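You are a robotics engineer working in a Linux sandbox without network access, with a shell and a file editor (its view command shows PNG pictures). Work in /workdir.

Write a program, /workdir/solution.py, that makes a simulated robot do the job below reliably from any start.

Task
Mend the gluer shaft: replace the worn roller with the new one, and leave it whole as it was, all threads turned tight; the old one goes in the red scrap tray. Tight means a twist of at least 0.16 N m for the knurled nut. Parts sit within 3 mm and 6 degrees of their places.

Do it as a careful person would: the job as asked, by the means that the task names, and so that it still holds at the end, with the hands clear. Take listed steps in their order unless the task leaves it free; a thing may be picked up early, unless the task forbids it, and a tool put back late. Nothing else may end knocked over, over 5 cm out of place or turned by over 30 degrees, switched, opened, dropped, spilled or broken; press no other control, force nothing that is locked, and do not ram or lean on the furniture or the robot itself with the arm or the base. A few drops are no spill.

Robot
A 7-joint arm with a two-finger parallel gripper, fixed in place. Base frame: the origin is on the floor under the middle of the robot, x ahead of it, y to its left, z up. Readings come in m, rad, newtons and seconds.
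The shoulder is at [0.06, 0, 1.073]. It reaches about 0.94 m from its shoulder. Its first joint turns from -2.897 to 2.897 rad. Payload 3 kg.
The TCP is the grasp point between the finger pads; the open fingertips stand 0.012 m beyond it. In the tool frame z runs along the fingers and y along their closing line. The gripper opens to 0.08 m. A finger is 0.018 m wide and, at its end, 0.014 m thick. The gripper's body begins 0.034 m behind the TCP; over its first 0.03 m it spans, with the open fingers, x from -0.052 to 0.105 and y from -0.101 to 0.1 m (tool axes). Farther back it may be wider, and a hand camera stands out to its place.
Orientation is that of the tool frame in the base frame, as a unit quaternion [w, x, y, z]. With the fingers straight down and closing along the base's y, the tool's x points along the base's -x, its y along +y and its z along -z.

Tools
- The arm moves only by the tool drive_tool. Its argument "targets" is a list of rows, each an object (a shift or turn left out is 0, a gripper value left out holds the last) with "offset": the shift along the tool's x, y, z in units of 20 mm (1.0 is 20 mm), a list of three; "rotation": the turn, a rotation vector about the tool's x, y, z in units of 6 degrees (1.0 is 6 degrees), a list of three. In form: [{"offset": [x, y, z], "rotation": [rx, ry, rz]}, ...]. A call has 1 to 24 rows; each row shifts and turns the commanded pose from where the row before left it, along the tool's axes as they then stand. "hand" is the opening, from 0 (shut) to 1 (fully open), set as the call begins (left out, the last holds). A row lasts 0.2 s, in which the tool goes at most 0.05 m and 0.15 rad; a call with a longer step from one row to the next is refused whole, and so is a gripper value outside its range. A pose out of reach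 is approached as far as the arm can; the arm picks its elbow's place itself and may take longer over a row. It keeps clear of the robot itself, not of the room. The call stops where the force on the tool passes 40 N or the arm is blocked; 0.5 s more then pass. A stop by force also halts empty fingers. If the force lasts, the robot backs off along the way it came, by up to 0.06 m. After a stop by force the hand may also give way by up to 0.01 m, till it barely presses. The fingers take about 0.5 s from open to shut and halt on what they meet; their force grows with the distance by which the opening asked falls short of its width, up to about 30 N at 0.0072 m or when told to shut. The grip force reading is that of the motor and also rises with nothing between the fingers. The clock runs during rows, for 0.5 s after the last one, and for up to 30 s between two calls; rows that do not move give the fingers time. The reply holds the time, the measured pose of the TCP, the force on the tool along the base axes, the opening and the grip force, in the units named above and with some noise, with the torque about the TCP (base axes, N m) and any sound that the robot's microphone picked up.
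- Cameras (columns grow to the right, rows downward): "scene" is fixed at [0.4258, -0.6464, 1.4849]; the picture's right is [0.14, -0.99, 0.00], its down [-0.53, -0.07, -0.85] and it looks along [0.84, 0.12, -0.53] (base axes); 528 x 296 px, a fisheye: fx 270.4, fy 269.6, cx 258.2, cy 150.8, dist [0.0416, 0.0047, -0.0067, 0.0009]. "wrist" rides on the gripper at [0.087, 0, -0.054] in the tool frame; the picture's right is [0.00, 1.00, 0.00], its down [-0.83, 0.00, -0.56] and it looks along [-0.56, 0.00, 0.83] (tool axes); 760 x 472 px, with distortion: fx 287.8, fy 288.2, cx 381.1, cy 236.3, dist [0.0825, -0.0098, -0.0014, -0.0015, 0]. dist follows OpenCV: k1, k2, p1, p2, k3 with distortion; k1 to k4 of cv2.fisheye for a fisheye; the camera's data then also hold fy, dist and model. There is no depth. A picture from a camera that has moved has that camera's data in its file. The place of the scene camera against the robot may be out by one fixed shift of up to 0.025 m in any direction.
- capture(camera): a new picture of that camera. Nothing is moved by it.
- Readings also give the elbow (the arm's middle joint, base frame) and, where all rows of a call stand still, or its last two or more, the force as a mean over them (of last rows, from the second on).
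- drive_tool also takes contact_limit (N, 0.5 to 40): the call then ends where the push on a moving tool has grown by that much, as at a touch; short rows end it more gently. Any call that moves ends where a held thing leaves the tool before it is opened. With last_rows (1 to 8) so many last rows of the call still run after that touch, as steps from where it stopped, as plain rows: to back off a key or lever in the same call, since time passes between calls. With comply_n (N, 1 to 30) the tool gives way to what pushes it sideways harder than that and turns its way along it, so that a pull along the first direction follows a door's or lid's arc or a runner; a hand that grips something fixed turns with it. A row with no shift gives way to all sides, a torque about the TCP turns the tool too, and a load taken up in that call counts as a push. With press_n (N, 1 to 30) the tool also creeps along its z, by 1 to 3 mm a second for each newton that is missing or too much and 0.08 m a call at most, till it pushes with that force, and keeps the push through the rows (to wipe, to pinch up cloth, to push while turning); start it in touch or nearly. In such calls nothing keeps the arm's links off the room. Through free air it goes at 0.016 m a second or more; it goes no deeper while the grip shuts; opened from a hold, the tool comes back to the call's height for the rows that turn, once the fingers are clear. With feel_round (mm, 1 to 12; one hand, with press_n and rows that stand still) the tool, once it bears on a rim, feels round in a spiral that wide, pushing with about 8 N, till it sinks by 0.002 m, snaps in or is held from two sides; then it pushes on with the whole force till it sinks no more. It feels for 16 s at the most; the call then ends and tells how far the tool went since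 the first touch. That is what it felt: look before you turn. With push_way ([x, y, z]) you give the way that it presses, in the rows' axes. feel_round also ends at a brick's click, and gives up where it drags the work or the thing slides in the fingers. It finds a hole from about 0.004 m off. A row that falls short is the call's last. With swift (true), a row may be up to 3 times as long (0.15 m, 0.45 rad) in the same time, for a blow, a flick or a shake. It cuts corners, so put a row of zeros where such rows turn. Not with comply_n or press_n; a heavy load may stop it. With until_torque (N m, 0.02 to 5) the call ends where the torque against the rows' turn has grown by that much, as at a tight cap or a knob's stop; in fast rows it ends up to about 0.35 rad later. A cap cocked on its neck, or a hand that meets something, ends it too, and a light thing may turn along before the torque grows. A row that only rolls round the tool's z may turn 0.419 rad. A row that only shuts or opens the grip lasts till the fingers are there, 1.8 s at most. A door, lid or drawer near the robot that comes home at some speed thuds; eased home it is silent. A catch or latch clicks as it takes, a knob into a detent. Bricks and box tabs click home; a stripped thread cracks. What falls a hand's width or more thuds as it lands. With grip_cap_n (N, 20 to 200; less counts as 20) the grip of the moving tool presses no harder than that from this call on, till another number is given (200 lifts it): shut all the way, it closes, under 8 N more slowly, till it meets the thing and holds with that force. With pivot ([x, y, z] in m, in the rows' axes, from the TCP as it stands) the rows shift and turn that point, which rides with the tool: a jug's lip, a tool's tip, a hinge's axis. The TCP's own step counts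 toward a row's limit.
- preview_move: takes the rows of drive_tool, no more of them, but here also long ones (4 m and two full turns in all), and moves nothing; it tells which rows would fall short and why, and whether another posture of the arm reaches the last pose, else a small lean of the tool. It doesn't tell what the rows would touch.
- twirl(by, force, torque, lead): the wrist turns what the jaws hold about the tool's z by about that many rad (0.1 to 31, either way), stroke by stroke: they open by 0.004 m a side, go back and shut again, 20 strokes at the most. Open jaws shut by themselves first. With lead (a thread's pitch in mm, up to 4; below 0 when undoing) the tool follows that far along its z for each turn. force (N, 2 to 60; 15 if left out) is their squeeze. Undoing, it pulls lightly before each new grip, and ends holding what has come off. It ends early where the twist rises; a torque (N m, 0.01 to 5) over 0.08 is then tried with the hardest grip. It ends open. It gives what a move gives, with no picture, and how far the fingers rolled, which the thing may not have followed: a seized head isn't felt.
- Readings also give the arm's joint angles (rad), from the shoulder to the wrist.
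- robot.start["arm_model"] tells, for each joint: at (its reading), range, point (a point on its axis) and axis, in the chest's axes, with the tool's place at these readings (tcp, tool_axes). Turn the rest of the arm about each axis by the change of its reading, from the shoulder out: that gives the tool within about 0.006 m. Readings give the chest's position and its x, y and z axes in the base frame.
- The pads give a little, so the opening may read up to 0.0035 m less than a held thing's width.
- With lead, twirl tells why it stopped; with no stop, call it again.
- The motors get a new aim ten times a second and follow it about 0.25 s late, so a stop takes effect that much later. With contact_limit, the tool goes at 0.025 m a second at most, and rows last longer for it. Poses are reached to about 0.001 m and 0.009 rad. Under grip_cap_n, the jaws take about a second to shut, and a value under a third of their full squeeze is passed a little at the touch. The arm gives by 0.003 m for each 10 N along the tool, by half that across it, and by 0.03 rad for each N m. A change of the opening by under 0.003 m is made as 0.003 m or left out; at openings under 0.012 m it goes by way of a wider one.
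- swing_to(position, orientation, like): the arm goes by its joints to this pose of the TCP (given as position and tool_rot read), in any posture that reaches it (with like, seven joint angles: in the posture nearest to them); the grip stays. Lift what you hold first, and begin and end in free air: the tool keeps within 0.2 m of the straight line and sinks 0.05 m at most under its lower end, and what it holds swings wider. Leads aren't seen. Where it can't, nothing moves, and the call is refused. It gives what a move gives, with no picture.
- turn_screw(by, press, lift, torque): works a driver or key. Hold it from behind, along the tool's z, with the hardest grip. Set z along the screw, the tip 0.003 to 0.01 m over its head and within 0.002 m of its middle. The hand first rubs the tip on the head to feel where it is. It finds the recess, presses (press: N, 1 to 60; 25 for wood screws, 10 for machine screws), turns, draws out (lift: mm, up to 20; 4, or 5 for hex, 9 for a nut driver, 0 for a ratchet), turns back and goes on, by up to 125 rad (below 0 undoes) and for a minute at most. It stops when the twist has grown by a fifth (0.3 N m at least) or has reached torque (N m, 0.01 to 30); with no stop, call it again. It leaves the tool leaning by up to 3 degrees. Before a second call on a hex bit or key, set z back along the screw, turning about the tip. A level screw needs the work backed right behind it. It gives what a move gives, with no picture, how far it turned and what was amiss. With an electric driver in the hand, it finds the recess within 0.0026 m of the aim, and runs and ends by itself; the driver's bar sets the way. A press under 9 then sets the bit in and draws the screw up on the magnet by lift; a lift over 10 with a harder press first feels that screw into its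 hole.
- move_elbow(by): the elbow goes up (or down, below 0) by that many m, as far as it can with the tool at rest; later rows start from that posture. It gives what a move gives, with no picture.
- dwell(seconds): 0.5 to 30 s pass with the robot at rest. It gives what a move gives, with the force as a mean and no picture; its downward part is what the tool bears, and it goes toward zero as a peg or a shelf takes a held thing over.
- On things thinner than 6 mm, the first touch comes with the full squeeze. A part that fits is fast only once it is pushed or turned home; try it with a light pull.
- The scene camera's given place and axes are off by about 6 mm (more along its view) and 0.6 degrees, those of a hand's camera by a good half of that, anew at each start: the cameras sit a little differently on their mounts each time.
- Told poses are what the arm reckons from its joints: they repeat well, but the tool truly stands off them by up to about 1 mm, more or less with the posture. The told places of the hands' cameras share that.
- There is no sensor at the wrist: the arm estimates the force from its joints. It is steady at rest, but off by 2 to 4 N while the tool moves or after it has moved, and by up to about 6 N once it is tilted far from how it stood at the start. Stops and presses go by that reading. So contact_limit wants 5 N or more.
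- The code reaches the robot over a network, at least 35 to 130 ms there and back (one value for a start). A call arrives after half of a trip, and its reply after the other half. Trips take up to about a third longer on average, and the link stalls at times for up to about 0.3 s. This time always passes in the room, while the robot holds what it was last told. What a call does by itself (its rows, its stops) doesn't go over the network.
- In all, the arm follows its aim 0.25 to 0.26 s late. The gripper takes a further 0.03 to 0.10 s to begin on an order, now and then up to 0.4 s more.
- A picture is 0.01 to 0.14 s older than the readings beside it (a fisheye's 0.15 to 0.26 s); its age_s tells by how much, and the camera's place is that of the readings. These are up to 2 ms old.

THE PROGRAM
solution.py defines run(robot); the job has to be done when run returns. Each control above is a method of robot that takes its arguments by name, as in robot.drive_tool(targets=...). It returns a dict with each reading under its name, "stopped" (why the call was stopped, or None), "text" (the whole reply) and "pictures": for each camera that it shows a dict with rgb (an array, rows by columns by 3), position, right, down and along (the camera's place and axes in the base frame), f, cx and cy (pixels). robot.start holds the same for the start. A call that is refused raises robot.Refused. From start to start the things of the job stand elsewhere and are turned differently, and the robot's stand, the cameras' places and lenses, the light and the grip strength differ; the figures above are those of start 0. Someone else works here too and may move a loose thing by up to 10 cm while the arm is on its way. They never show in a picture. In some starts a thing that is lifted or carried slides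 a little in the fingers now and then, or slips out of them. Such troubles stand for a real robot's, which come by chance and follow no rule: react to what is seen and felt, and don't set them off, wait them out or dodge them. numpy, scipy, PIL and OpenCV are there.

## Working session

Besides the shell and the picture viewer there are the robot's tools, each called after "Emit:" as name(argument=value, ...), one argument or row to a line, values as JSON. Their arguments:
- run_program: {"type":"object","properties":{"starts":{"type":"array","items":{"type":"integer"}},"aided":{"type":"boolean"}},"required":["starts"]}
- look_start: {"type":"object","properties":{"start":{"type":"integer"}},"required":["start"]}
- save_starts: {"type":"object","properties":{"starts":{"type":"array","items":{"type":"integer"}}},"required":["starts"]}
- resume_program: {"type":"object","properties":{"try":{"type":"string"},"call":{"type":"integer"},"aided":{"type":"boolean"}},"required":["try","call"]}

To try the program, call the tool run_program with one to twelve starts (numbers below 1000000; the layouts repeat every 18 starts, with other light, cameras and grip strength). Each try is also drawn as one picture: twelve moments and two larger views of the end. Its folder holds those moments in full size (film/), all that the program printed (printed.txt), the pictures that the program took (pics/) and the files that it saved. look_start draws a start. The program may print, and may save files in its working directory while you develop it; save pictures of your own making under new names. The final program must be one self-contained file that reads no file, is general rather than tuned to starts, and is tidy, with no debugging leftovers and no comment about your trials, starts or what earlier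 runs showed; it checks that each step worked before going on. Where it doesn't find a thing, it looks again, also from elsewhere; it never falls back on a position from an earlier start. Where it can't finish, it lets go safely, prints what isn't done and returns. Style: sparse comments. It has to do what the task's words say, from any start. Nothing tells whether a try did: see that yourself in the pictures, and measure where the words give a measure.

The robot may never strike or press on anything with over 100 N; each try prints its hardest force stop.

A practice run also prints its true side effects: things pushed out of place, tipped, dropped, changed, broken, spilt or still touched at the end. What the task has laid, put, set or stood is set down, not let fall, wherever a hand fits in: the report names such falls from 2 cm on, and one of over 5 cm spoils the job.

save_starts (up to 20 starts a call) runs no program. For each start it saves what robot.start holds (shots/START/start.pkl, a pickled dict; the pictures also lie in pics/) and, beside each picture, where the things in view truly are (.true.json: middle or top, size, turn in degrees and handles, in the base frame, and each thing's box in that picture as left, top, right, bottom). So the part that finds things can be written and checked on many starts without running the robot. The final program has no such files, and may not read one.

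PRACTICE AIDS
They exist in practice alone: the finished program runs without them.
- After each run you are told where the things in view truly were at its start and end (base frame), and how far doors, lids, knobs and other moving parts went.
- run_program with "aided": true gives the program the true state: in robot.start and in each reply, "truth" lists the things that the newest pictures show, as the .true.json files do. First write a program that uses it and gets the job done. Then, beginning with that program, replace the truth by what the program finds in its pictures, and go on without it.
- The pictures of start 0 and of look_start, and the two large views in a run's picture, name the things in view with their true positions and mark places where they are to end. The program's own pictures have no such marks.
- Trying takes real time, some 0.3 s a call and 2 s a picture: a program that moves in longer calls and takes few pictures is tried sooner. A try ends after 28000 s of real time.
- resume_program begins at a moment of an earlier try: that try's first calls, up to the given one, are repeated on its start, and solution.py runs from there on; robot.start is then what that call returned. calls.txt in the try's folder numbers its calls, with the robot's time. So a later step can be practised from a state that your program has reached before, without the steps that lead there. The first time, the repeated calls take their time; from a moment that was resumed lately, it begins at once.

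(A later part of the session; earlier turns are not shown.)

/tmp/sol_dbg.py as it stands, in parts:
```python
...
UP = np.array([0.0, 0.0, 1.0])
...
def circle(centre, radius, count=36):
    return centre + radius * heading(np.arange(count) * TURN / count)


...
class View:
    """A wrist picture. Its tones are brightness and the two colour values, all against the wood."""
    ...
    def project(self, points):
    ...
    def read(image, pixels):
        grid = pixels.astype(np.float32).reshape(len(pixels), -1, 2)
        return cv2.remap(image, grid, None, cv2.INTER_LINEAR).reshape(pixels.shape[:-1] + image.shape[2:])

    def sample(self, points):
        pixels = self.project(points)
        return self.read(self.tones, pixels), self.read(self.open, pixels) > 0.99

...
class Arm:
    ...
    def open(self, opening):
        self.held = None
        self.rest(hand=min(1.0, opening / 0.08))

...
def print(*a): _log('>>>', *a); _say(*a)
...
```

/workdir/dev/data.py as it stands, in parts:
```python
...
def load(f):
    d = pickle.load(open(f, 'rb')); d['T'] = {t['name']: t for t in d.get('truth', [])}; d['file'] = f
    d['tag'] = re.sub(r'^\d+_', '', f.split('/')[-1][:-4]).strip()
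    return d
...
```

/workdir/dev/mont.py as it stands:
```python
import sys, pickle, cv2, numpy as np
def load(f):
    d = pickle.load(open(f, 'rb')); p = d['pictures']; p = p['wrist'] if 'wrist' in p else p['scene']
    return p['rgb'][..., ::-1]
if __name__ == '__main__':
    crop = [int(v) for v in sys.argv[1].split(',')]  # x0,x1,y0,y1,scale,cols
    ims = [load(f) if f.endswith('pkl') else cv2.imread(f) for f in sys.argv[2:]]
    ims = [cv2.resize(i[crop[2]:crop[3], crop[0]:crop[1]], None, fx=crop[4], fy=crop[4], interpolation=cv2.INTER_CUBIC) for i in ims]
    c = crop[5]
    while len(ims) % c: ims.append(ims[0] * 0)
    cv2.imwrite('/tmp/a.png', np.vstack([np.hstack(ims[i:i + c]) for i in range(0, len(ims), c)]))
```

View /workdir/runs/050_start156/film.png

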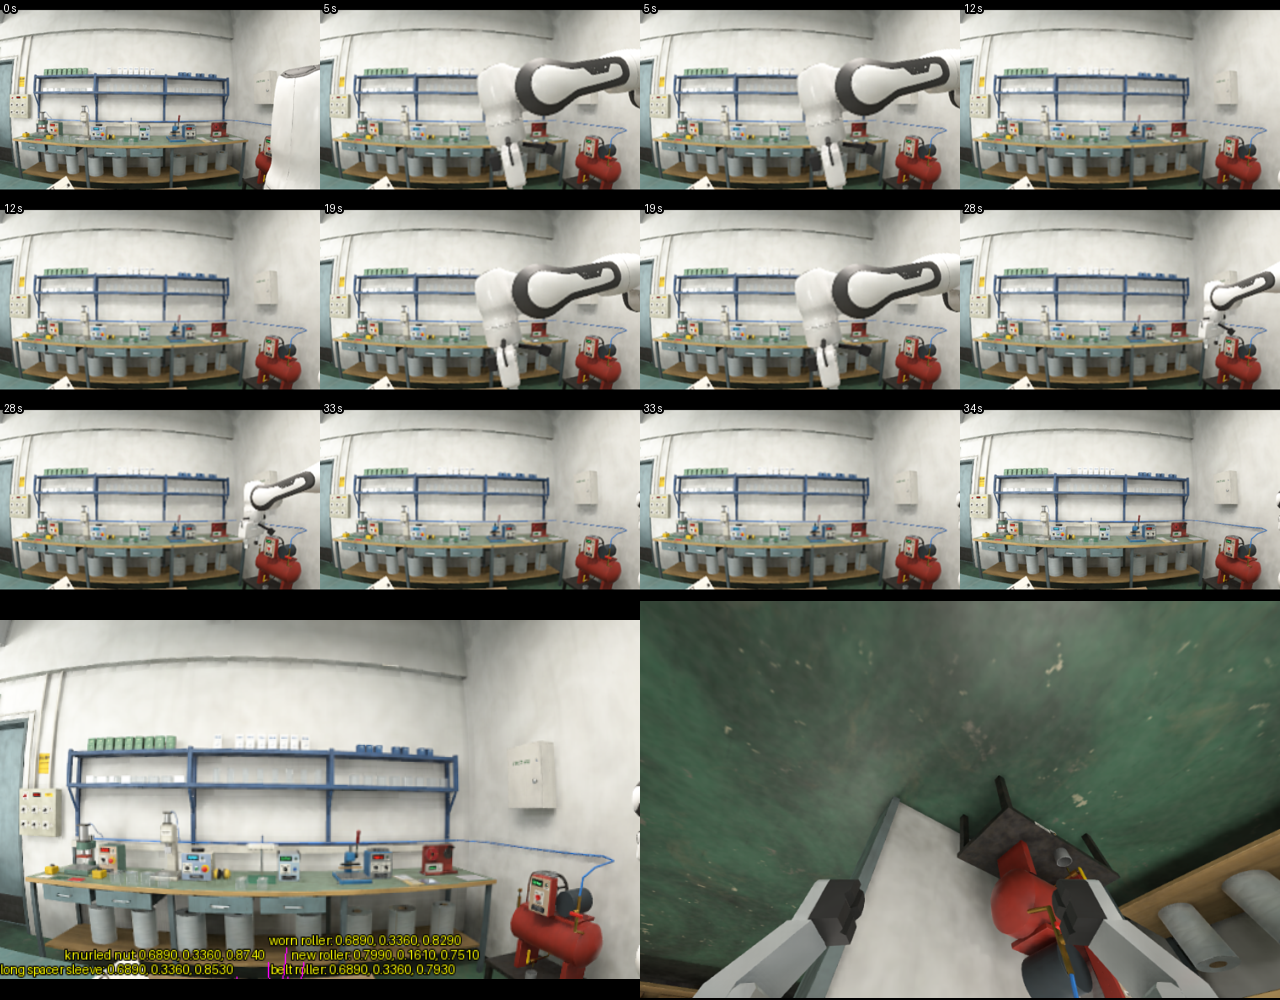

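```bash
cd /workdir; python dev/mont.py 0,760,0,472,1,2 runs/050_start156/0{1,2,3,4}_survey.pkl
```

```text
(no output)
```

View /tmp/a.png

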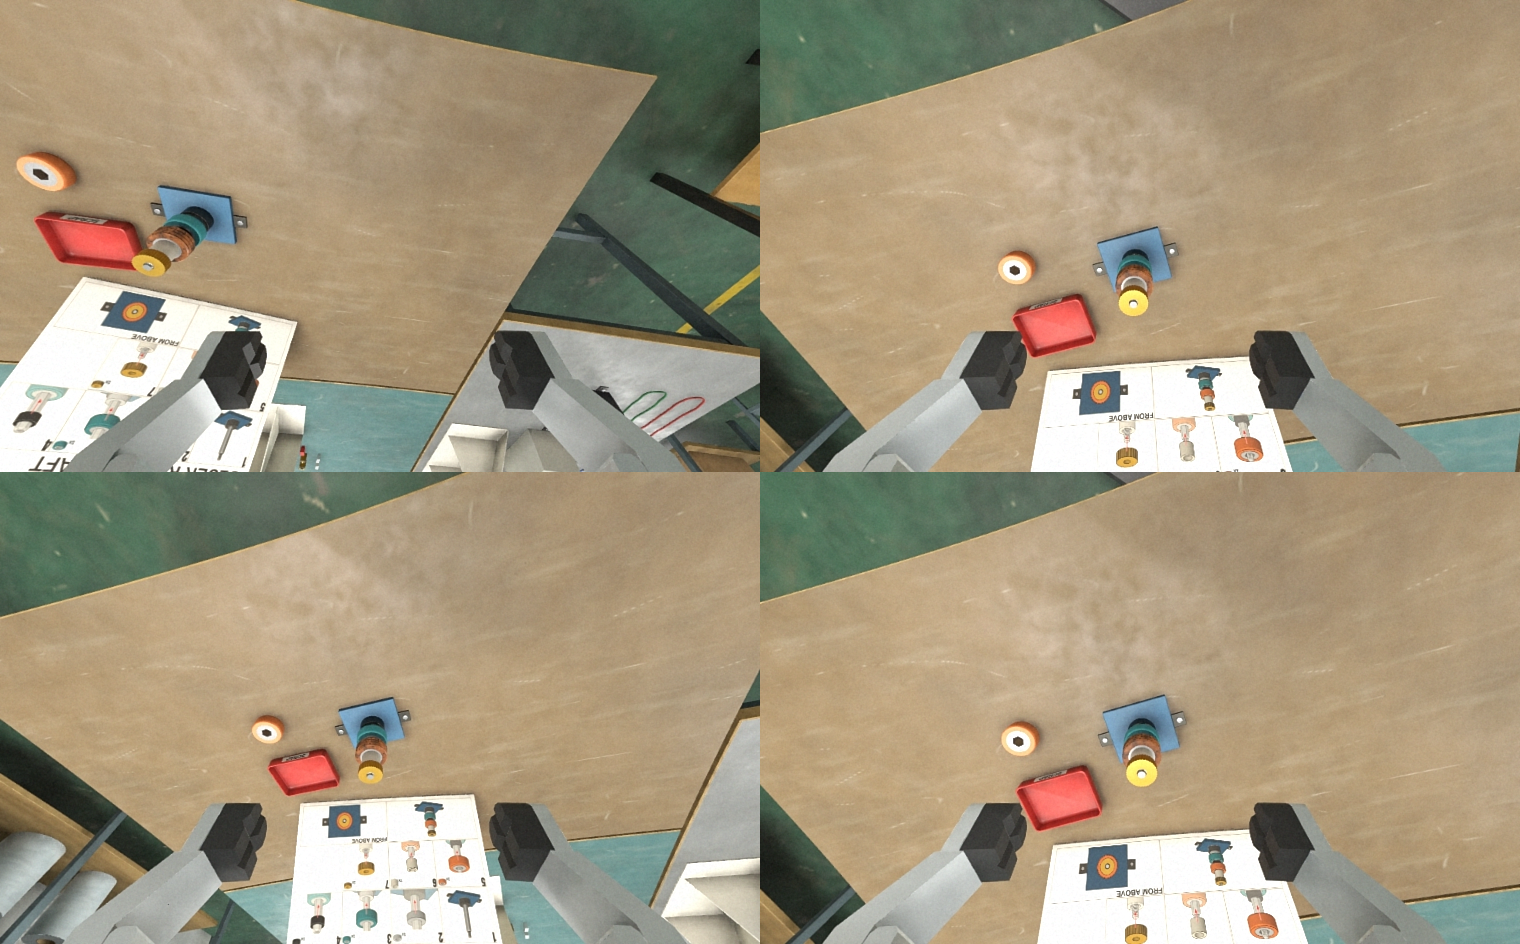

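```bash
cd /workdir; cat > dev/q156.py <<'E'
import sys, pickle, numpy as np
sys.path.insert(0,'/workdir')
src='\n'.join(open(f'/workdir/src/{p}.py').read() for p in ['a_head','b_vision','c_arm','d_bench','e_job'])
exec(src)
np.set_printoptions(precision=2,suppress=True)
nut=np.array([0.689,0.336,0.881])
wood=None
for k in (1,2,3,4,6,7):
    d=pickle.load(open(f'runs/050_start156/{k:02d}_survey.pkl','rb'))
    v=View(d['pictures']['wrist'], wood if k in (2,4,7) else None); wood=v.wood
    ring=circle(nut,0.014)
    t=v.sample(ring)[0]
    px=v.project(ring).round().astype(int)
    print(k, np.median(t,0), np.median(d['pictures']['wrist']['rgb'][px[:,1],px[:,0]],0), np.exp(v.wood))
E
python dev/q156.py
```

```text
1 [ 0.19  0.08 -0.61] [225. 182.  76.] [176.83 154.75 123.1 ]
2 [ 0.44 -0.06 -0.53] [255.  237.5 110. ] [176.83 154.75 123.1 ]
3 [ 0.21  0.07 -0.56] [241. 195.  84.] [184.58 161.62 128.57]
4 [ 0.42 -0.09 -0.51] [255.  243.  112.5] [184.58 161.62 128.57]
6 [ 0.21  0.07 -0.55] [235.  191.5  85. ] [180.93 158.18 125.3 ]
7 [ 0.41 -0.05 -0.53] [255. 233. 106.] [180.93 158.18 125.3 ]
```

```bash
cd /workdir; cat > dev/nutcol.py <<'E'
import sys, pickle, glob, re, numpy as np
src='\n'.join(open(f'/workdir/src/{p}.py').read() for p in ['a_head','b_vision','c_arm','d_bench','e_job'])
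exec(src)
np.set_printoptions(precision=2,suppress=True,linewidth=200)
seen={}
rows=[]
for r in sorted(glob.glob('runs/*_start*'))[::-1]:
    s=int(r.split('start')[1])
    if s in seen: continue
    fs=sorted(glob.glob(r+'/*_survey.pkl'))
    if len(fs)<2: continue
    out=[]; wood=None; nut=None
    for f in fs:
        d=pickle.load(open(f,'rb'))
        for t in d.get('truth',[]):
            if t['name']=='knurled nut': nut=np.array(t['centre'])+0.007*UP
    if nut is None: continue
    seen[s]=1
    for i,f in enumerate(fs[:6]):
        d=pickle.load(open(f,'rb')); p=d['pictures']['wrist']
        v=View(p,wood); wood=v.wood
        ring=circle(nut,0.014); px=v.project(ring).round().astype(int)
        if px.min()<0 or px[:,0].max()>=760 or px[:,1].max()>=472: continue
        t=np.median(v.sample(ring)[0],0); c=np.median(p['rgb'][px[:,1],px[:,0]],0)
        rows.append((s,i,*t,*c,*np.exp(wood)))
rows=np.array(rows); np.save('/tmp/nutcol.npy',rows)
print(len(seen),len(rows))
dist=np.hypot(rows[:,3]-0.08,rows[:,4]+0.69)
for r in rows[np.argsort(-dist)[:45]]: print(r)
print(np.percentile(rows[:,2:],[0,2,10,50,90,98,100],axis=0))
E
python dev/nutcol.py
```

```text
70 401
[123.     2.     0.02   0.02  -0.11 162.   134.    85.   166.19 139.15 103.03]
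[117.     2.    -0.05   0.03  -0.12 181.   155.    80.   189.06 165.99 139.6 ]
[117.     0.     0.04   0.02  -0.13 212.   183.5  122.   189.06 165.99 139.6 ]
[ 88.     0.     0.12  -0.02  -0.16 164.5  125.    63.5  139.72 113.39  83.97]
[117.     1.     0.09   0.01  -0.18 213.5  179.5  111.5  189.06 165.99 139.6 ]
[ 10.     0.     0.09   0.04  -0.2  162.   135.    76.   158.41 127.49  97.83]
[117.     4.    -0.22   0.11  -0.22 186.5  122.    71.   189.06 165.99 139.6 ]
[117.     5.    -0.28   0.06  -0.27 153.5  123.5   61.5  189.06 165.99 139.6 ]
[161.     2.     0.58  -0.08  -0.33 247.   236.   130.5  152.06 134.4  105.05]
[160.     0.     0.61  -0.01  -0.35 241.   218.   132.   135.19 120.96 105.02]
[  0.     0.     0.28   0.04  -0.34 176.5  141.    67.   133.37 109.64  82.23]
[123.     3.     0.21   0.03  -0.35 213.5  174.5   86.5  166.19 139.15 103.03]
[  9.     0.     0.36   0.04  -0.38 214.   171.    71.   145.26 121.14  90.59]
[159.     0.     0.23   0.06  -0.38 173.5  146.5   77.   136.75 119.3  100.87]
[117.     3.    -0.18   0.07  -0.42 159.5  137.5   83.   189.06 165.99 139.6 ]
[ 42.     2.     0.48  -0.07  -0.47 255.   235.5  109.5  171.68 148.84 113.51]
[  5.     0.     0.25   0.05  -0.44 214.5  176.5   82.5  163.34 141.34 112.31]
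[109.     0.     0.25   0.06  -0.44 195.   155.    65.5  140.17 116.7   87.94]
[115.     0.     0.15   0.06  -0.44 207.   166.    81.   172.94 145.63 115.16]
[156.     3.     0.47  -0.09  -0.51 255.   243.   112.5  176.83 154.75 123.1 ]
[ 88.     1.     0.11   0.05  -0.45 167.5  129.    49.5  139.72 113.39  83.97]
[ 51.     0.     0.     0.06  -0.46 137.   109.5   62.   129.71 110.26  85.4 ]
[112.     0.     0.21   0.07  -0.47 188.   160.5   74.5  147.05 130.36 109.62]
[156.     1.     0.44  -0.06  -0.53 255.   237.5  110.   176.83 154.75 123.1 ]
[ 71.     0.     0.25   0.05  -0.48 167.   130.5   55.5  126.65 105.77  81.09]
[151.     0.     0.07   0.07  -0.49 187.   153.    71.   165.17 145.14 114.98]
[109.     1.     0.32   0.06  -0.5  208.5  164.    64.   140.17 116.7   87.94]
[122.     0.     0.34   0.06  -0.5  196.   156.    75.   133.54 111.55  88.49]
[121.     0.     0.19   0.06  -0.51 207.   164.    72.5  163.19 138.79 107.9 ]
[125.     2.     0.35   0.06  -0.51 242.5  187.5   78.   161.59 134.65 103.27]
[160.     2.     0.34   0.07  -0.52 196.5  164.5   86.5  135.19 120.96 105.02]
[ 10.     1.     0.32   0.06  -0.52 229.   173.    70.   158.41 127.49  97.83]
[ 63.     0.     0.5    0.06  -0.53 194.5  149.5   68.   112.93  93.03  72.18]
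[119.     0.     0.27   0.07  -0.53 169.   144.    64.   122.52 111.66  91.18]
[2005.      0.      0.25    0.05   -0.54  159.5   124.5    47.5   122.32  100.83   71.57]
[ 50.     0.     0.1    0.07  -0.54 176.5  146.    71.   148.64 133.2  113.73]
[120.     1.     0.26   0.06  -0.55 236.   184.    76.5  173.48 144.74 107.69]
[145.     0.     0.25   0.07  -0.55 178.   146.5   63.   132.15 116.7   92.34]
[ 57.     1.     0.35   0.05  -0.55 228.   194.    90.5  154.26 139.29 114.88]
[ 69.     2.     0.13   0.07  -0.55 187.   158.    73.5  155.03 141.84 119.65]
[149.     0.     0.3    0.05  -0.55 203.   164.    68.   145.09 124.05  94.9 ]
[ 12.     0.     0.22   0.05  -0.55 199.5  161.    67.5  154.53 132.21  99.69]
[ 17.     0.    -0.01   0.09  -0.55 138.5  125.5   70.   149.06 135.09 113.67]
[156.     5.     0.23   0.07  -0.55 235.   191.5   85.   176.83 154.75 123.1 ]
[ 44.     1.     0.35   0.03  -0.56 216.5  173.5   74.5  150.1  124.57  97.  ]
[[ -0.42  -0.09  -0.8   96.    71.    21.   107.85  92.16  71.49]
 [ -0.32   0.02  -0.75 107.    80.5   27.   112.01  93.03  71.57]
 [ -0.18   0.06  -0.72 122.5   93.    33.5  118.29 100.83  77.11]
 [  0.14   0.08  -0.68 170.   134.    52.   145.09 121.14  94.9 ]
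 [  0.37   0.11  -0.55 225.   178.5   76.   166.19 141.84 113.67]
 [  0.48   0.11  -0.33 252.   207.    90.5  176.83 154.75 123.1 ]
 [  0.61   0.12  -0.11 255.   243.   132.   189.06 165.99 139.6 ]]
```

```bash
cd /workdir; cat runs/050_start157/printed.txt | cut -c1-250; grep -n "INJECT\|>>>\|approach\|find_standing worn\|find_lying\|find_tray\|shut_on\|STOP" runs/050_start157/log.txt | sed 's/q=\[[^]]*\]//' | cut -c1-220 | sed -n '30,130p'
```

```text
Trying again: the knurled nut slipped out of the fingers (injected).
Trying again: the spacer sleeve slipped out of the fingers (injected).
Trying again: the worn roller slipped out of the fingers (injected).
Trying again: the worn roller slipped out of the fingers (injected).
The new roller is on the shaft, the nut is tight and the worn roller is in the scrap tray.
123:      approach worn roller [ 0.7254 -0.0001  0.8398] turn 2.35 lean 0.73 open 0.076 room 0.0710 spare 0.206
127:#104 163.3 scrap.free.take_off.lift_off.grip.shut_on.rest n=1 {'hand': 0.0, 'grip_cap_n': 25} p=[0.7232, 0.0018, 0.8329] F=[1.1, 1.8, 0.0] Tz=-0.29 w=0.0554 g=22.0   
128:#105 164.1 scrap.free.take_off.lift_off.grip.shut_on.rest n=1 {'hand': 0.0, 'grip_cap_n': 200} p=[0.7232, 0.0018, 0.8329] F=[0.9, 1.8, 0.1] Tz=-0.28 w=0.0552 g=40.1   
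132:#110 174.9 scrap._ap.approach.travel._go2 n=2  p=[0.7537, -0.0516, 0.929] F=[1.5, 0.5, -0.8] Tz=-0.09 w=0.0552 g=39.8   
133:INJECT worn roller [ 0.7537 -0.0516  0.929 ] lean 0.73 foot dist 0.059
134:#111 176.6 scrap._ap.approach.travel._go2 n=2 {'hand': 0.775} p=[0.7896, -0.114, 0.9285] F=[-0.4, 0.7, -0.3] Tz=-0.03 w=0.0622 g=0.0   ['heard: thud']
135:>>> Trying again: the worn roller slipped out of the fingers (injected).
141:      find_tray [ 0.811  -0.1801  0.7394] -89.9 true [0.81, -0.18, 0.752] (0.0s)
145:      find_tray [ 0.8104 -0.1805  0.7394] -89.9 true [0.81, -0.18, 0.752] (0.0s)
147:      find_lying worn roller [ 0.7586 -0.1485  0.7784] axis 1.68 share 0.88 err [  33.6 -148.5  -61.6] yaw 6.3 truetilt 0 (0.0s)
151:      find_tray [ 0.8102 -0.1801  0.7394] 90.2 true [0.81, -0.18, 0.752] (0.0s)
163:      find_tray [ 0.8104 -0.18    0.7394] 90.0 true [0.81, -0.18, 0.752] (0.0s)
166:      find_lying worn roller [ 0.7466 -0.1622  0.7784] axis 1.50 share 0.85 err [  21.6 -162.2  -61.6] yaw -4.1 truetilt 0 (0.0s)
170:      find_tray [ 0.8104 -0.1801  0.7394] -89.9 true [0.81, -0.18, 0.752] (0.0s)
173:      find_tray [ 0.8103 -0.1801  0.7394] 89.9 true [0.81, -0.18, 0.752] (0.0s)
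189:      find_tray [ 0.8103 -0.1806  0.7394] -89.9 true [0.81, -0.18, 0.752] (0.0s)
190:      find_lying worn roller [ 0.7713 -0.159   0.7784] axis 1.50 share 0.83 err [  46.3 -159.   -61.6] yaw -4.1 truetilt 0 (0.0s)
193:      find_tray [ 0.8103 -0.18    0.7394] -89.9 true [0.81, -0.18, 0.752] (0.0s)
196:      find_tray [ 0.8104 -0.1803  0.7394] -90.0 true [0.81, -0.18, 0.752] (0.0s)
198:      find_lying worn roller [ 0.7584 -0.154   0.7784] axis 1.62 share 0.84 err [  33.4 -154.   -61.6] yaw 2.8 truetilt 0 (0.0s)
200:#158 238.2 scrap.pick._ap.approach.travel._go2 n=21  p=[0.7581, -0.155, 0.9286] F=[0.1, 0.7, -0.6] Tz=-0.12 w=0.08 g=0.1   
201:      approach worn roller [ 0.7584 -0.154   0.7796] turn -1.30 lean 0.0 open 0.076 room 0.0228 spare 0.078
205:#162 250.5 scrap.pick.grip.shut_on.rest n=1 {'hand': 0.0, 'grip_cap_n': 25} p=[0.758, -0.1547, 0.7741] F=[0.6, -0.5, -1.3] Tz=-0.08 w=0.058 g=24.1   
206:#163 251.7 scrap.pick.grip.shut_on.rest n=1 {'hand': 0.0, 'grip_cap_n': 200} p=[0.758, -0.1547, 0.774] F=[0.0, -0.4, 0.2] Tz=-0.15 w=0.0578 g=39.5   
208:#166 259.1 scrap.pick.tip_over.park._ap.approach.travel._go2 n=24  p=[0.6115, 0.0558, 0.9287] F=[0.7, -1.6, -1.5] Tz=0.02 w=0.0573 g=38.9   
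209:INJECT worn roller [0.6115 0.0558 0.9287] lean 0.72 foot dist 0.127
210:#167 260.3 scrap.pick.tip_over.park._ap.approach.travel._go2 n=3 {'hand': 0.775} p=[0.5932, 0.0821, 0.9296] F=[2.0, -0.5, 0.0] Tz=-0.09 w=0.0624 g=0.2   ['heard: thud']
211:>>> Trying again: the worn roller slipped out of the fingers (injected).
217:      find_tray [0.5128 0.0385 0.7394] -85.3 true [0.81, -0.18, 0.752] (0.0s)
220:      find_standing worn roller [0.645  0.1721 0.7614] share 0.85 err [-80.  172.1 -78.6] yaw -21.5 truetilt 0 (0.1s)
222:#175 271.5 scrap.pick._ap.approach.travel._go2 n=5  p=[0.6455, 0.1722, 0.9287] F=[0.3, 0.0, 0.7] Tz=0.11 w=0.08 g=0.1   
223:      approach worn roller [0.645  0.1721 0.7614] turn 0.02 lean 0.0 open 0.076 room 0.0299 spare 0.179
227:      find_standing worn roller [0.6447 0.1718 0.7614] share 0.88 err [-80.3 171.8 -78.6] yaw -20.2 truetilt 0 (0.1s)
231:      find_standing worn roller [0.6443 0.1716 0.7621] share 0.89 err [-80.7 171.6 -77.9] yaw -20.3 truetilt 0 (0.1s)
233:#181 281.2 scrap.pick.grip.shut_on.rest n=1 {'hand': 0.0, 'grip_cap_n': 25} p=[0.6447, 0.1727, 0.7572] F=[0.2, 0.0, 0.4] Tz=-0.18 w=0.0552 g=25.3   
234:#182 281.9 scrap.pick.grip.shut_on.rest n=1 {'hand': 0.0, 'grip_cap_n': 200} p=[0.6447, 0.1727, 0.7571] F=[0.3, -0.1, 0.5] Tz=-0.18 w=0.0552 g=40.3   
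236:#185 287.1 scrap._ap.approach.travel._go2 n=6  p=[0.5135, 0.0382, 0.9287] F=[-0.4, 0.8, -0.7] Tz=-0.17 w=0.0552 g=40.7   
237:      approach worn roller [0.5128 0.0385 0.7654] turn -0.52 lean 0.0 open 0.064 room 0.0124 spare 0.331
240:      find_tray [0.5132 0.0387 0.7394] -85.3 true [0.81, -0.18, 0.752] (0.0s)
243:#190 293.5 scrap.set_down.feel._go2 n=18 {'contact_limit': 7} p=[0.5134, 0.0383, 0.7611] F=[-0.4, 0.1, 1.2] Tz=0.08 w=0.0552 g=40.6  STOP stopped in row 18: the force on the tool changed by as much as was ask 
247:      find_tray [0.5132 0.0387 0.7394] -85.2 true [0.81, -0.18, 0.752] (0.0s)
250:      find_standing worn roller [0.5147 0.0378 0.7614] share 0.90 err [-210.3   37.8  -78.6] yaw -2.4 truetilt 0 (0.1s)
251:      find_standing worn roller [0.5133 0.0385 0.7654] share 0.92 err [-211.7   38.5  -74.6] yaw -2.1 truetilt 0 (0.0s)
253:#195 299.8 refit.fetch.pick._ap.approach.travel._go2 n=7  p=[0.6142, -0.0903, 0.9295] F=[-0.1, -0.1, -1.4] Tz=-0.06 w=0.0643 g=0.0   
254:      approach new roller [ 0.6152 -0.0893  0.7614] turn -1.24 lean 0.0 open 0.076 room 0.0240 spare 0.226
264:#201 309.6 refit.fetch.pick.grip.shut_on.rest n=1 {'hand': 0.0, 'grip_cap_n': 25} p=[0.6131, -0.0897, 0.761] F=[0.5, 0.4, -1.1] Tz=0.06 w=0.0552 g=25.0   
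265:#202 310.9 refit.fetch.pick.grip.shut_on.rest n=1 {'hand': 0.0, 'grip_cap_n': 200} p=[0.6132, -0.0892, 0.7609] F=[0.3, -0.3, -0.2] Tz=0.01 w=0.055 g=39.7   
285:#219 331.9 refit.fetch.pick._ap.approach.travel.rise._go2 n=1  p=[0.7262, -0.0006, 0.929] F=[0.6, 0.9, -0.5] Tz=-0.03 w=0.08 g=0.0   
286:#221 333.5 refit.fetch.pick._ap.approach.travel._go2 n=4  p=[0.6103, -0.039, 0.9298] F=[1.6, -0.9, -1.2] Tz=-0.19 w=0.08 g=0.1   
287:      approach spacer sleeve [ 0.6109 -0.0395  0.7654] turn 0.02 lean 0.0 open 0.052000000000000005 room 0.0300 spare 0.235
296:#227 342.6 refit.fetch.pick.grip.shut_on.rest n=1 {'hand': 0.0, 'grip_cap_n': 25} p=[0.6109, -0.0399, 0.7557] F=[0.7, 1.0, 0.3] Tz=0.07 w=0.0319 g=25.0   
297:#228 343.8 refit.fetch.pick.grip.shut_on.rest n=1 {'hand': 0.0, 'grip_cap_n': 200} p=[0.6109, -0.0399, 0.7557] F=[0.7, 1.2, 0.3] Tz=0.08 w=0.0319 g=40.8   
312:#241 359.3 refit.fetch.pick._ap.approach.travel.rise._go2 n=2  p=[0.7259, -0.0004, 0.9291] F=[-0.4, 0.8, -1.1] Tz=-0.07 w=0.0798 g=0.2   
313:#243 361.0 refit.fetch.pick._ap.approach.travel._go2 n=5  p=[0.6944, 0.1776, 0.9305] F=[0.0, -1.3, 1.6] Tz=0.06 w=0.0798 g=0.1   
314:      approach knurled nut [0.6944 0.1776 0.7534] turn 0.02 lean 0.0 open 0.06 room 0.0411 spare 0.130
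322:#249 370.4 refit.fetch.pick.grip.shut_on.rest n=1 {'hand': 0.0, 'grip_cap_n': 25} p=[0.6953, 0.1772, 0.7522] F=[-0.8, 0.5, -1.4] Tz=-0.05 w=0.0397 g=24.5   
323:#250 371.2 refit.fetch.pick.grip.shut_on.rest n=1 {'hand': 0.0, 'grip_cap_n': 200} p=[0.6953, 0.1772, 0.7522] F=[-1.2, 0.1, -1.5] Tz=-0.04 w=0.0397 g=40.7   
342:#268 392.1 tighten.stroke.shut_on.rest n=1 {'hand': 0.0, 'grip_cap_n': 30} p=[0.7255, 0.0002, 0.8865] F=[-0.3, -1.0, -0.5] Tz=-0.03 w=0.0391 g=24.7   
348:#273 400.8 tighten.stroke.shut_on.rest n=1 {'hand': 0.0, 'grip_cap_n': 30} p=[0.7259, -0.0, 0.8853] F=[0.2, -0.3, 0.0] Tz=-0.09 w=0.0384 g=24.5   
354:#278 409.9 tighten.stroke.shut_on.rest n=1 {'hand': 0.0, 'grip_cap_n': 30} p=[0.7254, 0.0, 0.8841] F=[-0.1, 0.6, -0.8] Tz=0.09 w=0.0389 g=24.4   
358:#282 419.0 tighten.stroke.shut_on.rest n=1 {'hand': 0.0, 'grip_cap_n': 30} p=[0.7258, 0.0002, 0.8826] F=[-0.2, -0.4, -0.1] Tz=0.09 w=0.0399 g=24.7   
362:#286 428.6 tighten.stroke.shut_on.rest n=1 {'hand': 0.0, 'grip_cap_n': 30} p=[0.7258, -0.0001, 0.8819] F=[-0.7, 0.0, -0.6] Tz=-0.13 w=0.0389 g=24.8   
366:#290 437.9 tighten.stroke.shut_on.rest n=1 {'hand': 0.0, 'grip_cap_n': 30} p=[0.7255, 0.0, 0.8808] F=[0.4, -0.2, 1.6] Tz=-0.11 w=0.0397 g=24.4   
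370:#294 447.5 tighten.stroke.shut_on.rest n=1 {'hand': 0.0, 'grip_cap_n': 30} p=[0.7259, 0.0003, 0.879] F=[4.0, -0.5, -0.6] Tz=0.01 w=0.0393 g=24.3   
376:#299 456.6 tighten.stroke.shut_on.rest n=1 {'hand': 0.0, 'grip_cap_n': 30} p=[0.7255, 0.0001, 0.8783] F=[0.8, 0.0, 2.6] Tz=-0.06 w=0.0395 g=24.8   
388:#310 467.6 tighten.snug.shut_on.rest n=1 {'hand': 0.0, 'grip_cap_n': 30} p=[0.7253, -0.0006, 0.8766] F=[1.4, 0.2, -0.6] Tz=-0.03 w=0.0397 g=24.4   
423:      find_tray [0.5133 0.0385 0.7394] -85.3 true [0.513, 0.039, 0.752] (0.0s)
424:      find_standing worn roller [0.5154 0.0388 0.7614] share 0.85 err [ 2.4 -0.2 -4.6] yaw 0.1 truetilt 0 (0.1s)
425:      find_standing worn roller [0.5135 0.0385 0.7654] share 0.87 err [ 0.5 -0.5 -0.6] yaw 0.1 truetilt 0 (0.0s)
428:>>> The new roller is on the shaft, the nut is tight and the worn roller is in the scrap tray.
```

```bash
cd /workdir; sed -n '136,216p' runs/050_start157/log.txt | grep "SHOT" | cut -c1-100; ls runs/050_start157/*.pkl | sed -n '22,45p' | xargs -n1 basename | tr '\n' ' '
```

```text
#117 SHOT 13 scrap.pick.search.scan.look
#120 SHOT 14 scrap.pick.search.scan.look
#123 SHOT 15 scrap.pick.search.look_down_on.scan.look
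#126 SHOT 16 scrap.pick.search.look_down_on.scan.look
#129 SHOT 17 scrap.pick.search.look_down_on.scan.look
#132 SHOT 18 scrap.pick.search.scan.look
#135 SHOT 19 scrap.pick.search.look_down_on.scan.look
#138 SHOT 20 scrap.pick.search.look_down_on.scan.look
#141 SHOT 21 scrap.pick.search.look_down_on.scan.look
#144 SHOT 22 scrap.pick.search.scan.look
#147 SHOT 23 scrap.pick.search.scan.look
#150 SHOT 24 scrap.pick.search.scan.look
#153 SHOT 25 scrap.pick.search.look_down_on.scan.look
#156 SHOT 26 scrap.pick.search.look_down_on.scan.look
#173 SHOT 27 scrap.pick.search.scan.look
22_scrap.pkl 23_scrap.pkl 24_scrap.pkl 25_scrap.pkl 26_scrap.pkl 27_scrap.pkl 28_scrap.pkl 29_scrap.pkl 30_scrap.pkl 31_scrap.pkl 32_refit.pkl 33_refit.pkl 34_refit.pkl 35_refit.pkl 36_refit.pkl 37_refit.pkl 38_refit.pkl 39_refit.pkl 40_refit.pkl 41_refit.pkl 42_refit.pkl 43_refit.pkl 44_refit.pkl 45_tighten.pkl 
```

```bash
cd /workdir; for s in 154 160; do echo == $s; cat runs/050_start$s/printed.txt | cut -c1-150; grep -n "INJECT\|>>>\|approach\|find_standing worn\|find_lying\|shut_on" runs/050_start$s/log.txt | sed 's/q=\[[^]]*\]//' | cut -c1-190 | grep -v "_go2" | grep -i "worn\|scrap\|check" | head -60; done
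```

```text
== 154
Trying again: the spacer sleeve slipped out of the fingers (injected).
Trying again: the worn roller slipped out of the fingers (injected).
Trying again: the fingers missed the worn roller.
Trying again: the fingers missed the worn roller.
Trying again: the fingers missed the worn roller.
Trying again: the fingers missed the worn roller.
Trying again: the fingers missed the worn roller.
Trying again: the fingers missed the worn roller.
Trying again: the fingers missed the worn roller.
Trying again: the fingers missed the worn roller.
Trying again: the spacer sleeve slipped out of the fingers (injected).
Trying again: the fingers missed the worn roller.
Trying again: the fingers missed the worn roller.
The new roller is on the shaft, the nut is tight and the worn roller is in the scrap tray.
143:      approach worn roller [0.408  0.5473 0.8408] turn 2.35 lean 0.73 open 0.076 room 0.0710 spare 0.223
147:#123 205.4 scrap.free.take_off.lift_off.grip.shut_on.rest n=1 {'hand': 0.0, 'grip_cap_n': 25} p=[0.4047, 0.547, 0.8338] F=[1.3, 3.9, 1.3] Tz=0.01 w=0.0557 g=23.1   
148:#124 206.8 scrap.free.take_off.lift_off.grip.shut_on.rest n=1 {'hand': 0.0, 'grip_cap_n': 200} p=[0.4047, 0.547, 0.8338] F=[0.8, 1.4, 1.4] Tz=-0.01 w=0.0554 g=28.8   
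153:      approach worn roller [0.545  0.3465 0.7664] turn 3.07 lean 0.73 open 0.064 room 0.0021 spare 0.267
155:INJECT worn roller [0.5207 0.3309 0.9293] lean 0.73 foot dist 0.244
157:>>> Trying again: the worn roller slipped out of the fingers (injected).
169:      find_standing worn roller [0.5722 0.369  0.7624] share 0.48 err [ -1.8   4.  -17.6] yaw 3.4 truetilt 147 (0.1s)
170:      find_standing worn roller [0.5723 0.3669 0.7664] share 0.48 err [ -1.7   1.9 -13.6] yaw -1.3 truetilt 147 (0.0s)
172:      approach worn roller [0.5723 0.3669 0.7664] turn -1.24 lean 0.0 open 0.076 room 0.0177 spare 0.160
180:      find_standing worn roller [0.5786 0.3633 0.7624] share 0.42 err [  4.6  -1.7 -17.6] yaw -9.8 truetilt 147 (0.1s)
181:      find_standing worn roller [0.5769 0.3624 0.7664] share 0.47 err [  2.9  -2.6 -13.6] yaw -8.4 truetilt 147 (0.0s)
184:      approach worn roller [0.5769 0.3624 0.7664] turn -1.24 lean 0.0 open 0.076 room 0.0168 spare 0.159
192:      find_standing worn roller [0.5786 0.3636 0.7624] share 0.44 err [  4.6  -1.4 -17.6] yaw -8.5 truetilt 147 (0.1s)
193:      find_standing worn roller [0.5771 0.3625 0.7664] share 0.48 err [  3.1  -2.5 -13.6] yaw -8.8 truetilt 147 (0.0s)
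196:      approach worn roller [0.5771 0.3625 0.7664] turn -1.24 lean 0.0 open 0.076 room 0.0169 spare 0.159
204:      find_standing worn roller [0.5783 0.3637 0.7624] share 0.41 err [  4.3  -1.3 -17.6] yaw -8.8 truetilt 147 (0.1s)
205:      find_standing worn roller [0.5768 0.3629 0.7664] share 0.55 err [  2.8  -2.1 -13.6] yaw -5.4 truetilt 147 (0.0s)
208:      approach worn roller [0.5768 0.3629 0.7664] turn -1.24 lean 0.0 open 0.076 room 0.0175 spare 0.159
212:      find_standing worn roller [0.5774 0.3536 0.7624] share 0.34 err [  3.4 -11.4 -17.6] yaw -14.0 truetilt 147 (0.1s)
214:      approach worn roller [0.5774 0.3536 0.7664] turn -1.24 lean 0.0 open 0.076 room 0.0130 spare 0.163
218:      find_standing worn roller [0.5763 0.3555 0.7624] share 0.32 err [  2.3  -9.5 -17.6] yaw -0.1 truetilt 147 (0.1s)
219:      find_standing worn roller [0.575  0.3577 0.7664] share 0.30 err [  1.   -7.3 -13.6] yaw -13.4 truetilt 147 (0.1s)
223:#177 280.1 scrap.pick.grip.shut_on.rest n=1 {'hand': 0.0, 'grip_cap_n': 25} p=[0.575, 0.3572, 0.7615] F=[-1.1, 1.2, 2.1] Tz=0.22 w=0.0437 g=23.0   
224:#178 281.1 scrap.pick.grip.shut_on.open.rest n=1 {'hand': 0.8500000000000001} p=[0.575, 0.3573, 0.7616] F=[-1.1, 1.4, 2.1] Tz=0.22 w=0.0678 g=0.0   
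225:>>> Trying again: the fingers missed the worn roller.
229:      approach worn roller [0.575  0.3577 0.7664] turn -1.24 lean 0.0 open 0.076 room 0.0146 spare 0.163
237:      find_standing worn roller [0.5783 0.3641 0.7624] share 0.43 err [  4.3  -1.9 -18.6] yaw -8.0 truetilt 143 (0.1s)
238:      find_standing worn roller [0.5772 0.3633 0.7664] share 0.54 err [  3.2  -2.7 -14.6] yaw -8.1 truetilt 143 (0.0s)
241:      approach worn roller [0.5772 0.3633 0.7664] turn -1.24 lean 0.0 open 0.076 room 0.0198 spare 0.158
249:      find_standing worn roller [0.5783 0.3635 0.7624] share 0.41 err [  4.3  -2.5 -18.6] yaw -9.2 truetilt 143 (0.1s)
250:      find_standing worn roller [0.5766 0.3625 0.7664] share 0.49 err [  2.6  -3.5 -14.6] yaw -6.4 truetilt 143 (0.0s)
253:      approach worn roller [0.5766 0.3625 0.7664] turn -1.24 lean 0.0 open 0.076 room 0.0202 spare 0.159
261:      find_standing worn roller [0.5781 0.3638 0.7624] share 0.48 err [  4.1  -2.2 -18.6] yaw -8.9 truetilt 143 (0.1s)
262:      find_standing worn roller [0.5767 0.3625 0.7664] share 0.42 err [  2.7  -3.5 -14.6] yaw -10.8 truetilt 143 (0.0s)
265:      approach worn roller [0.5767 0.3625 0.7664] turn -1.24 lean 0.0 open 0.076 room 0.0192 spare 0.159
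272:#212 323.0 scrap.pick.grip.shut_on.rest n=1 {'hand': 0.0, 'grip_cap_n': 25} p=[0.5767, 0.3626, 0.7619] F=[-2.1, -0.7, 2.8] Tz=0.09 w=0.0434 g=22.9   
273:#213 324.0 scrap.pick.grip.shut_on.open.rest n=1 {'hand': 0.8500000000000001} p=[0.5767, 0.3627, 0.7613] F=[-1.1, 0.6, 1.1] Tz=0.11 w=0.0683 g=0.0   
274:>>> Trying again: the fingers missed the worn roller.
278:      approach worn roller [0.5767 0.3625 0.7664] turn -1.24 lean 0.0 open 0.076 room 0.0212 spare 0.159
286:      find_standing worn roller [0.5809 0.3683 0.7624] share 0.41 err [  3.9  -1.7 -18.6] yaw -10.0 truetilt 143 (0.1s)
287:      find_standing worn roller [0.5791 0.3671 0.7664] share 0.54 err [  2.1  -2.9 -14.6] yaw -8.6 truetilt 143 (0.0s)
290:      approach worn roller [0.5791 0.3671 0.7664] turn -1.24 lean 0.0 open 0.076 room 0.0193 spare 0.154
298:      find_standing worn roller [0.5806 0.3678 0.7624] share 0.44 err [  3.6  -2.2 -18.6] yaw -9.6 truetilt 143 (0.1s)
299:      find_standing worn roller [0.579  0.3667 0.7664] share 0.48 err [  2.   -3.3 -14.6] yaw -8.6 truetilt 143 (0.0s)
302:      approach worn roller [0.579  0.3667 0.7664] turn -1.24 lean 0.0 open 0.076 room 0.0192 spare 0.155
310:      find_standing worn roller [0.5805 0.368  0.7624] share 0.42 err [  3.5  -2.  -18.6] yaw -8.8 truetilt 143 (0.1s)
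311:      find_standing worn roller [0.5789 0.3669 0.7664] share 0.48 err [  1.9  -3.1 -14.6] yaw -8.5 truetilt 143 (0.0s)
314:      approach worn roller [0.5789 0.3669 0.7664] turn -1.24 lean 0.0 open 0.076 room 0.0193 spare 0.155
321:#247 368.8 scrap.pick.grip.shut_on.rest n=1 {'hand': 0.0, 'grip_cap_n': 25} p=[0.5788, 0.3665, 0.762] F=[-1.4, -0.8, 1.2] Tz=0.03 w=0.0431 g=21.4   
322:#248 369.8 scrap.pick.grip.shut_on.open.rest n=1 {'hand': 0.8500000000000001} p=[0.5788, 0.3667, 0.7615] F=[-1.1, -0.9, 0.7] Tz=0.09 w=0.068 g=0.1   
323:>>> Trying again: the fingers missed the worn roller.
327:      approach worn roller [0.5789 0.3669 0.7664] turn -1.24 lean 0.0 open 0.076 room 0.0213 spare 0.155
335:      find_standing worn roller [0.5834 0.3718 0.7624] share 0.44 err [  4.4  -1.2 -18.6] yaw -9.5 truetilt 143 (0.1s)
336:      find_standing worn roller [0.5816 0.3706 0.7664] share 0.51 err [  2.6  -2.4 -14.6] yaw -8.8 truetilt 143 (0.0s)
339:      approach worn roller [0.5816 0.3706 0.7664] turn -1.24 lean 0.0 open 0.076 room 0.0195 spare 0.150
347:      find_standing worn roller [0.5823 0.3719 0.7624] share 0.47 err [  3.3  -1.1 -18.6] yaw -7.7 truetilt 143 (0.1s)
348:      find_standing worn roller [0.5812 0.3707 0.7664] share 0.53 err [  2.2  -2.3 -14.6] yaw -9.5 truetilt 143 (0.0s)
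351:      approach worn roller [0.5812 0.3707 0.7664] turn -1.24 lean 0.0 open 0.076 room 0.0197 spare 0.151
359:      find_standing worn roller [0.5825 0.3712 0.7624] share 0.48 err [  3.5  -1.8 -18.6] yaw -11.0 truetilt 143 (0.1s)
360:      find_standing worn roller [0.5814 0.3707 0.7664] share 0.58 err [  2.4  -2.3 -14.6] yaw -9.2 truetilt 143 (0.0s)
== 160
Trying again: the worn roller slipped out of the fingers.
Trying again: the worn roller slipped out of the fingers (injected).
Trying again: the fingers missed the worn roller.
Trying again: the fingers missed the worn roller.
Trying again: the fingers missed the worn roller.
Trying again: the fingers missed the worn roller.
Trying again: the fingers missed the worn roller.
Trying again: the fingers missed the worn roller.
Trying again: the fingers missed the worn roller.
Trying again: the fingers missed the worn roller.
Trying again: the spacer sleeve slipped out of the fingers (injected).
Trying again: the spacer sleeve slipped out of the fingers (injected).
Trying again: the knurled nut slipped out of the fingers (injected).
The new roller is on the shaft, the nut is tight and the worn roller is in the scrap tray.
130:      approach worn roller [0.1939 0.69   0.8403] turn 2.35 lean 0.73 open 0.076 room 0.0679 spare 0.170
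134:#107 173.4 scrap.free.take_off.lift_off.grip.shut_on.rest n=1 {'hand': 0.0, 'grip_cap_n': 25} p=[0.1915, 0.6879, 0.8335] F=[-0.2, -0.1, 0.3] Tz=0.13 w=0.0554 g=25.6   
135:#108 174.2 scrap.free.take_off.lift_off.grip.shut_on.rest n=1 {'hand': 0.0, 'grip_cap_n': 200} p=[0.1915, 0.6879, 0.8335] F=[-0.3, 0.0, 0.4] Tz=0.15 w=0.0554 g=25.2   
137:>>> Trying again: the worn roller slipped out of the fingers.
149:      approach worn roller [0.1939 0.69   0.8403] turn 2.35 lean 0.73 open 0.076 room 0.0679 spare 0.170
153:#124 202.8 scrap.free.take_off.lift_off.grip.shut_on.rest n=1 {'hand': 0.0, 'grip_cap_n': 25} p=[0.1919, 0.6882, 0.8335] F=[1.3, 1.6, 0.8] Tz=0.02 w=0.0554 g=25.0   
154:#125 203.6 scrap.free.take_off.lift_off.grip.shut_on.rest n=1 {'hand': 0.0, 'grip_cap_n': 200} p=[0.1919, 0.6882, 0.8335] F=[1.3, 1.4, 0.8] Tz=0.0 w=0.0554 g=24.9   
159:INJECT worn roller [0.3071 0.5022 0.9293] lean 0.73 foot dist 0.219
161:>>> Trying again: the worn roller slipped out of the fingers (injected).
169:      find_standing worn roller [0.3189 0.5064 0.7621] share 0.58 err [  6.9   4.4 -14.9] yaw 3.2 truetilt 24 (0.1s)
170:      find_standing worn roller [0.3178 0.5043 0.7661] share 0.55 err [  5.8   2.3 -10.9] yaw 3.7 truetilt 24 (0.0s)
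173:      approach worn roller [0.3178 0.5043 0.7661] turn -0.16 lean 0.0 open 0.076 room 0.0057 spare 0.222
177:      find_standing worn roller [0.3185 0.5042 0.7621] share 0.54 err [  6.5   2.2 -14.9] yaw -1.9 truetilt 24 (0.1s)
178:      find_standing worn roller [0.3177 0.5029 0.7661] share 0.48 err [  5.7   0.9 -10.9] yaw -2.0 truetilt 24 (0.1s)
189:      find_standing worn roller [0.3189 0.5061 0.7621] share 0.54 err [  6.9   4.1 -14.9] yaw 1.6 truetilt 24 (0.1s)
190:      find_standing worn roller [0.3177 0.5039 0.7661] share 0.61 err [  5.7   1.9 -10.9] yaw 2.4 truetilt 24 (0.0s)
193:      approach worn roller [0.3177 0.5039 0.7661] turn -0.16 lean 0.0 open 0.076 room 0.0057 spare 0.223
197:      find_standing worn roller [0.3189 0.5035 0.7621] share 0.46 err [  6.9   1.5 -14.9] yaw -1.4 truetilt 24 (0.1s)
198:      find_standing worn roller [0.3181 0.5024 0.7661] share 0.49 err [  6.1   0.4 -10.9] yaw -2.1 truetilt 24 (0.1s)
209:      find_standing worn roller [0.3187 0.5061 0.7621] share 0.55 err [  6.7   4.1 -14.9] yaw 2.0 truetilt 24 (0.1s)
210:      find_standing worn roller [0.3177 0.5042 0.7661] share 0.58 err [  5.7   2.2 -10.9] yaw 1.8 truetilt 24 (0.1s)
213:      approach worn roller [0.3177 0.5042 0.7661] turn -0.16 lean 0.0 open 0.076 room 0.0057 spare 0.222
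217:      find_standing worn roller [0.3187 0.5039 0.7621] share 0.49 err [  6.7   1.9 -14.9] yaw -2.3 truetilt 24 (0.1s)
218:      find_standing worn roller [0.3179 0.5028 0.7661] share 0.47 err [  5.9   0.8 -10.9] yaw -2.8 truetilt 24 (0.0s)
229:      find_standing worn roller [0.3182 0.5051 0.7621] share 0.67 err [  6.2   3.1 -14.9] yaw 2.0 truetilt 24 (0.1s)
230:      find_standing worn roller [0.3174 0.5034 0.7661] share 0.60 err [  5.4   1.4 -10.9] yaw 2.3 truetilt 24 (0.0s)
233:      approach worn roller [0.3174 0.5034 0.7661] turn -0.16 lean 0.0 open 0.076 room 0.0056 spare 0.223
237:      find_standing worn roller [0.3186 0.5038 0.7621] share 0.49 err [  6.6   1.8 -14.9] yaw -1.9 truetilt 24 (0.1s)
238:      find_standing worn roller [0.3177 0.5027 0.7661] share 0.48 err [  5.7   0.7 -10.9] yaw -2.0 truetilt 24 (0.1s)
244:#178 267.6 scrap.pick.grip.shut_on.rest n=1 {'hand': 0.0, 'grip_cap_n': 25} p=[0.3168, 0.5029, 0.7612] F=[0.3, 1.7, 2.9] Tz=0.11 w=0.0439 g=24.7   
245:#179 268.5 scrap.pick.grip.shut_on.open.rest n=1 {'hand': 0.8500000000000001} p=[0.3168, 0.5029, 0.7612] F=[0.7, 1.7, 3.1] Tz=0.1 w=0.0679 g=0.1   
246:>>> Trying again: the fingers missed the worn roller.
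250:      approach worn roller [0.3177 0.5027 0.7661] turn -0.16 lean 0.0 open 0.076 room 0.0045 spare 0.224
260:      find_standing worn roller [0.3175 0.5074 0.7621] share 0.31 err [  9.5   5.4 -18.9] yaw -7.6 truetilt 37 (0.1s)
261:      find_lying worn roller [0.3062 0.5017 0.7831] axis 1.08 share 0.83 err [-1.8 -0.3  2.1] yaw -13.1 truetilt 37 (0.0s)
272:      find_standing worn roller [0.3109 0.4996 0.7621] share 0.55 err [  2.9  -2.4 -18.9] yaw 7.3 truetilt 37 (0.1s)
273:      find_standing worn roller [0.3111 0.4992 0.7661] share 0.44 err [  3.1  -2.8 -14.9] yaw 7.2 truetilt 37 (0.1s)
276:      approach worn roller [0.3111 0.4992 0.7661] turn -0.16 lean 0.0 open 0.076 room 0.0173 spare 0.230
287:      find_standing worn roller [0.316  0.5054 0.7621] share 0.30 err [  8.    3.4 -18.9] yaw -6.5 truetilt 37 (0.1s)
288:      find_lying worn roller [0.3064 0.502  0.7831] axis 1.08 share 0.84 err [-1.6  0.   2.1] yaw -13.1 truetilt 37 (0.0s)
293:      find_standing worn roller [0.3148 0.5005 0.7621] share 0.32 err [  6.8  -1.5 -18.9] yaw -3.9 truetilt 37 (0.1s)
296:      approach worn roller [0.3148 0.5005 0.7661] turn -0.16 lean 0.0 open 0.076 room 0.0154 spare 0.227
307:      find_standing worn roller [0.317  0.5065 0.7621] share 0.31 err [  9.    4.5 -18.9] yaw -9.8 truetilt 37 (0.1s)
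308:      find_lying worn roller [0.3063 0.5021 0.7831] axis 1.08 share 0.83 err [-1.7  0.1  2.1] yaw -13.1 truetilt 37 (0.0s)
318:      find_standing worn roller [0.3105 0.4995 0.7621] share 0.48 err [  2.5  -2.5 -18.9] yaw 6.5 truetilt 37 (0.1s)
319:      find_standing worn roller [0.3112 0.4992 0.7661] share 0.52 err [  3.2  -2.8 -14.9] yaw 10.2 truetilt 37 (0.0s)
322:      approach worn roller [0.3112 0.4992 0.7661] turn -0.16 lean 0.0 open 0.076 room 0.0171 spare 0.230
332:#228 317.9 scrap.pick.grip.shut_on.rest n=1 {'hand': 0.0, 'grip_cap_n': 25} p=[0.3116, 0.4999, 0.7617] F=[-0.4, 0.0, 4.5] Tz=-0.05 w=0.0433 g=23.9   
333:#229 318.8 scrap.pick.grip.shut_on.open.rest n=1 {'hand': 0.8500000000000001} p=[0.3116, 0.5001, 0.7611] F=[-0.8, 1.5, 3.8] Tz=-0.11 w=0.0684 g=0.1   
334:>>> Trying again: the fingers missed the worn roller.
338:      approach worn roller [0.3112 0.4992 0.7661] turn -0.16 lean 0.0 open 0.076 room 0.0169 spare 0.230
349:      find_standing worn roller [0.3168 0.5063 0.7621] share 0.31 err [  8.8   3.3 -18.9] yaw 2.2 truetilt 37 (0.1s)
350:      find_standing worn roller [0.3151 0.504  0.7661] share 0.32 err [  7.1   1.  -14.9] yaw -7.9 truetilt 37 (0.1s)
353:      approach worn roller [0.3151 0.504  0.7661] turn -0.16 lean 0.0 open 0.076 room 0.0165 spare 0.224
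363:      find_standing worn roller [0.316  0.506  0.7621] share 0.32 err [  8.    3.  -18.9] yaw -8.2 truetilt 37 (0.1s)
366:      approach worn roller [0.316  0.506  0.7661] turn -0.16 lean 0.0 open 0.076 room 0.0173 spare 0.222
376:      find_standing worn roller [0.3171 0.5081 0.7621] share 0.32 err [  9.1   5.1 -18.9] yaw -8.7 truetilt 37 (0.1s)
377:      find_standing worn roller [0.3162 0.5062 0.7661] share 0.32 err [  8.2   3.2 -14.9] yaw -7.9 truetilt 37 (0.0s)
380:      approach worn roller [0.3162 0.5062 0.7661] turn -0.16 lean 0.0 open 0.076 room 0.0169 spare 0.221
389:#263 353.1 scrap.pick.grip.shut_on.rest n=1 {'hand': 0.0, 'grip_cap_n': 25} p=[0.3162, 0.507, 0.7614] F=[0.0, 0.1, 5.7] Tz=-0.01 w=0.043 g=24.2   
```

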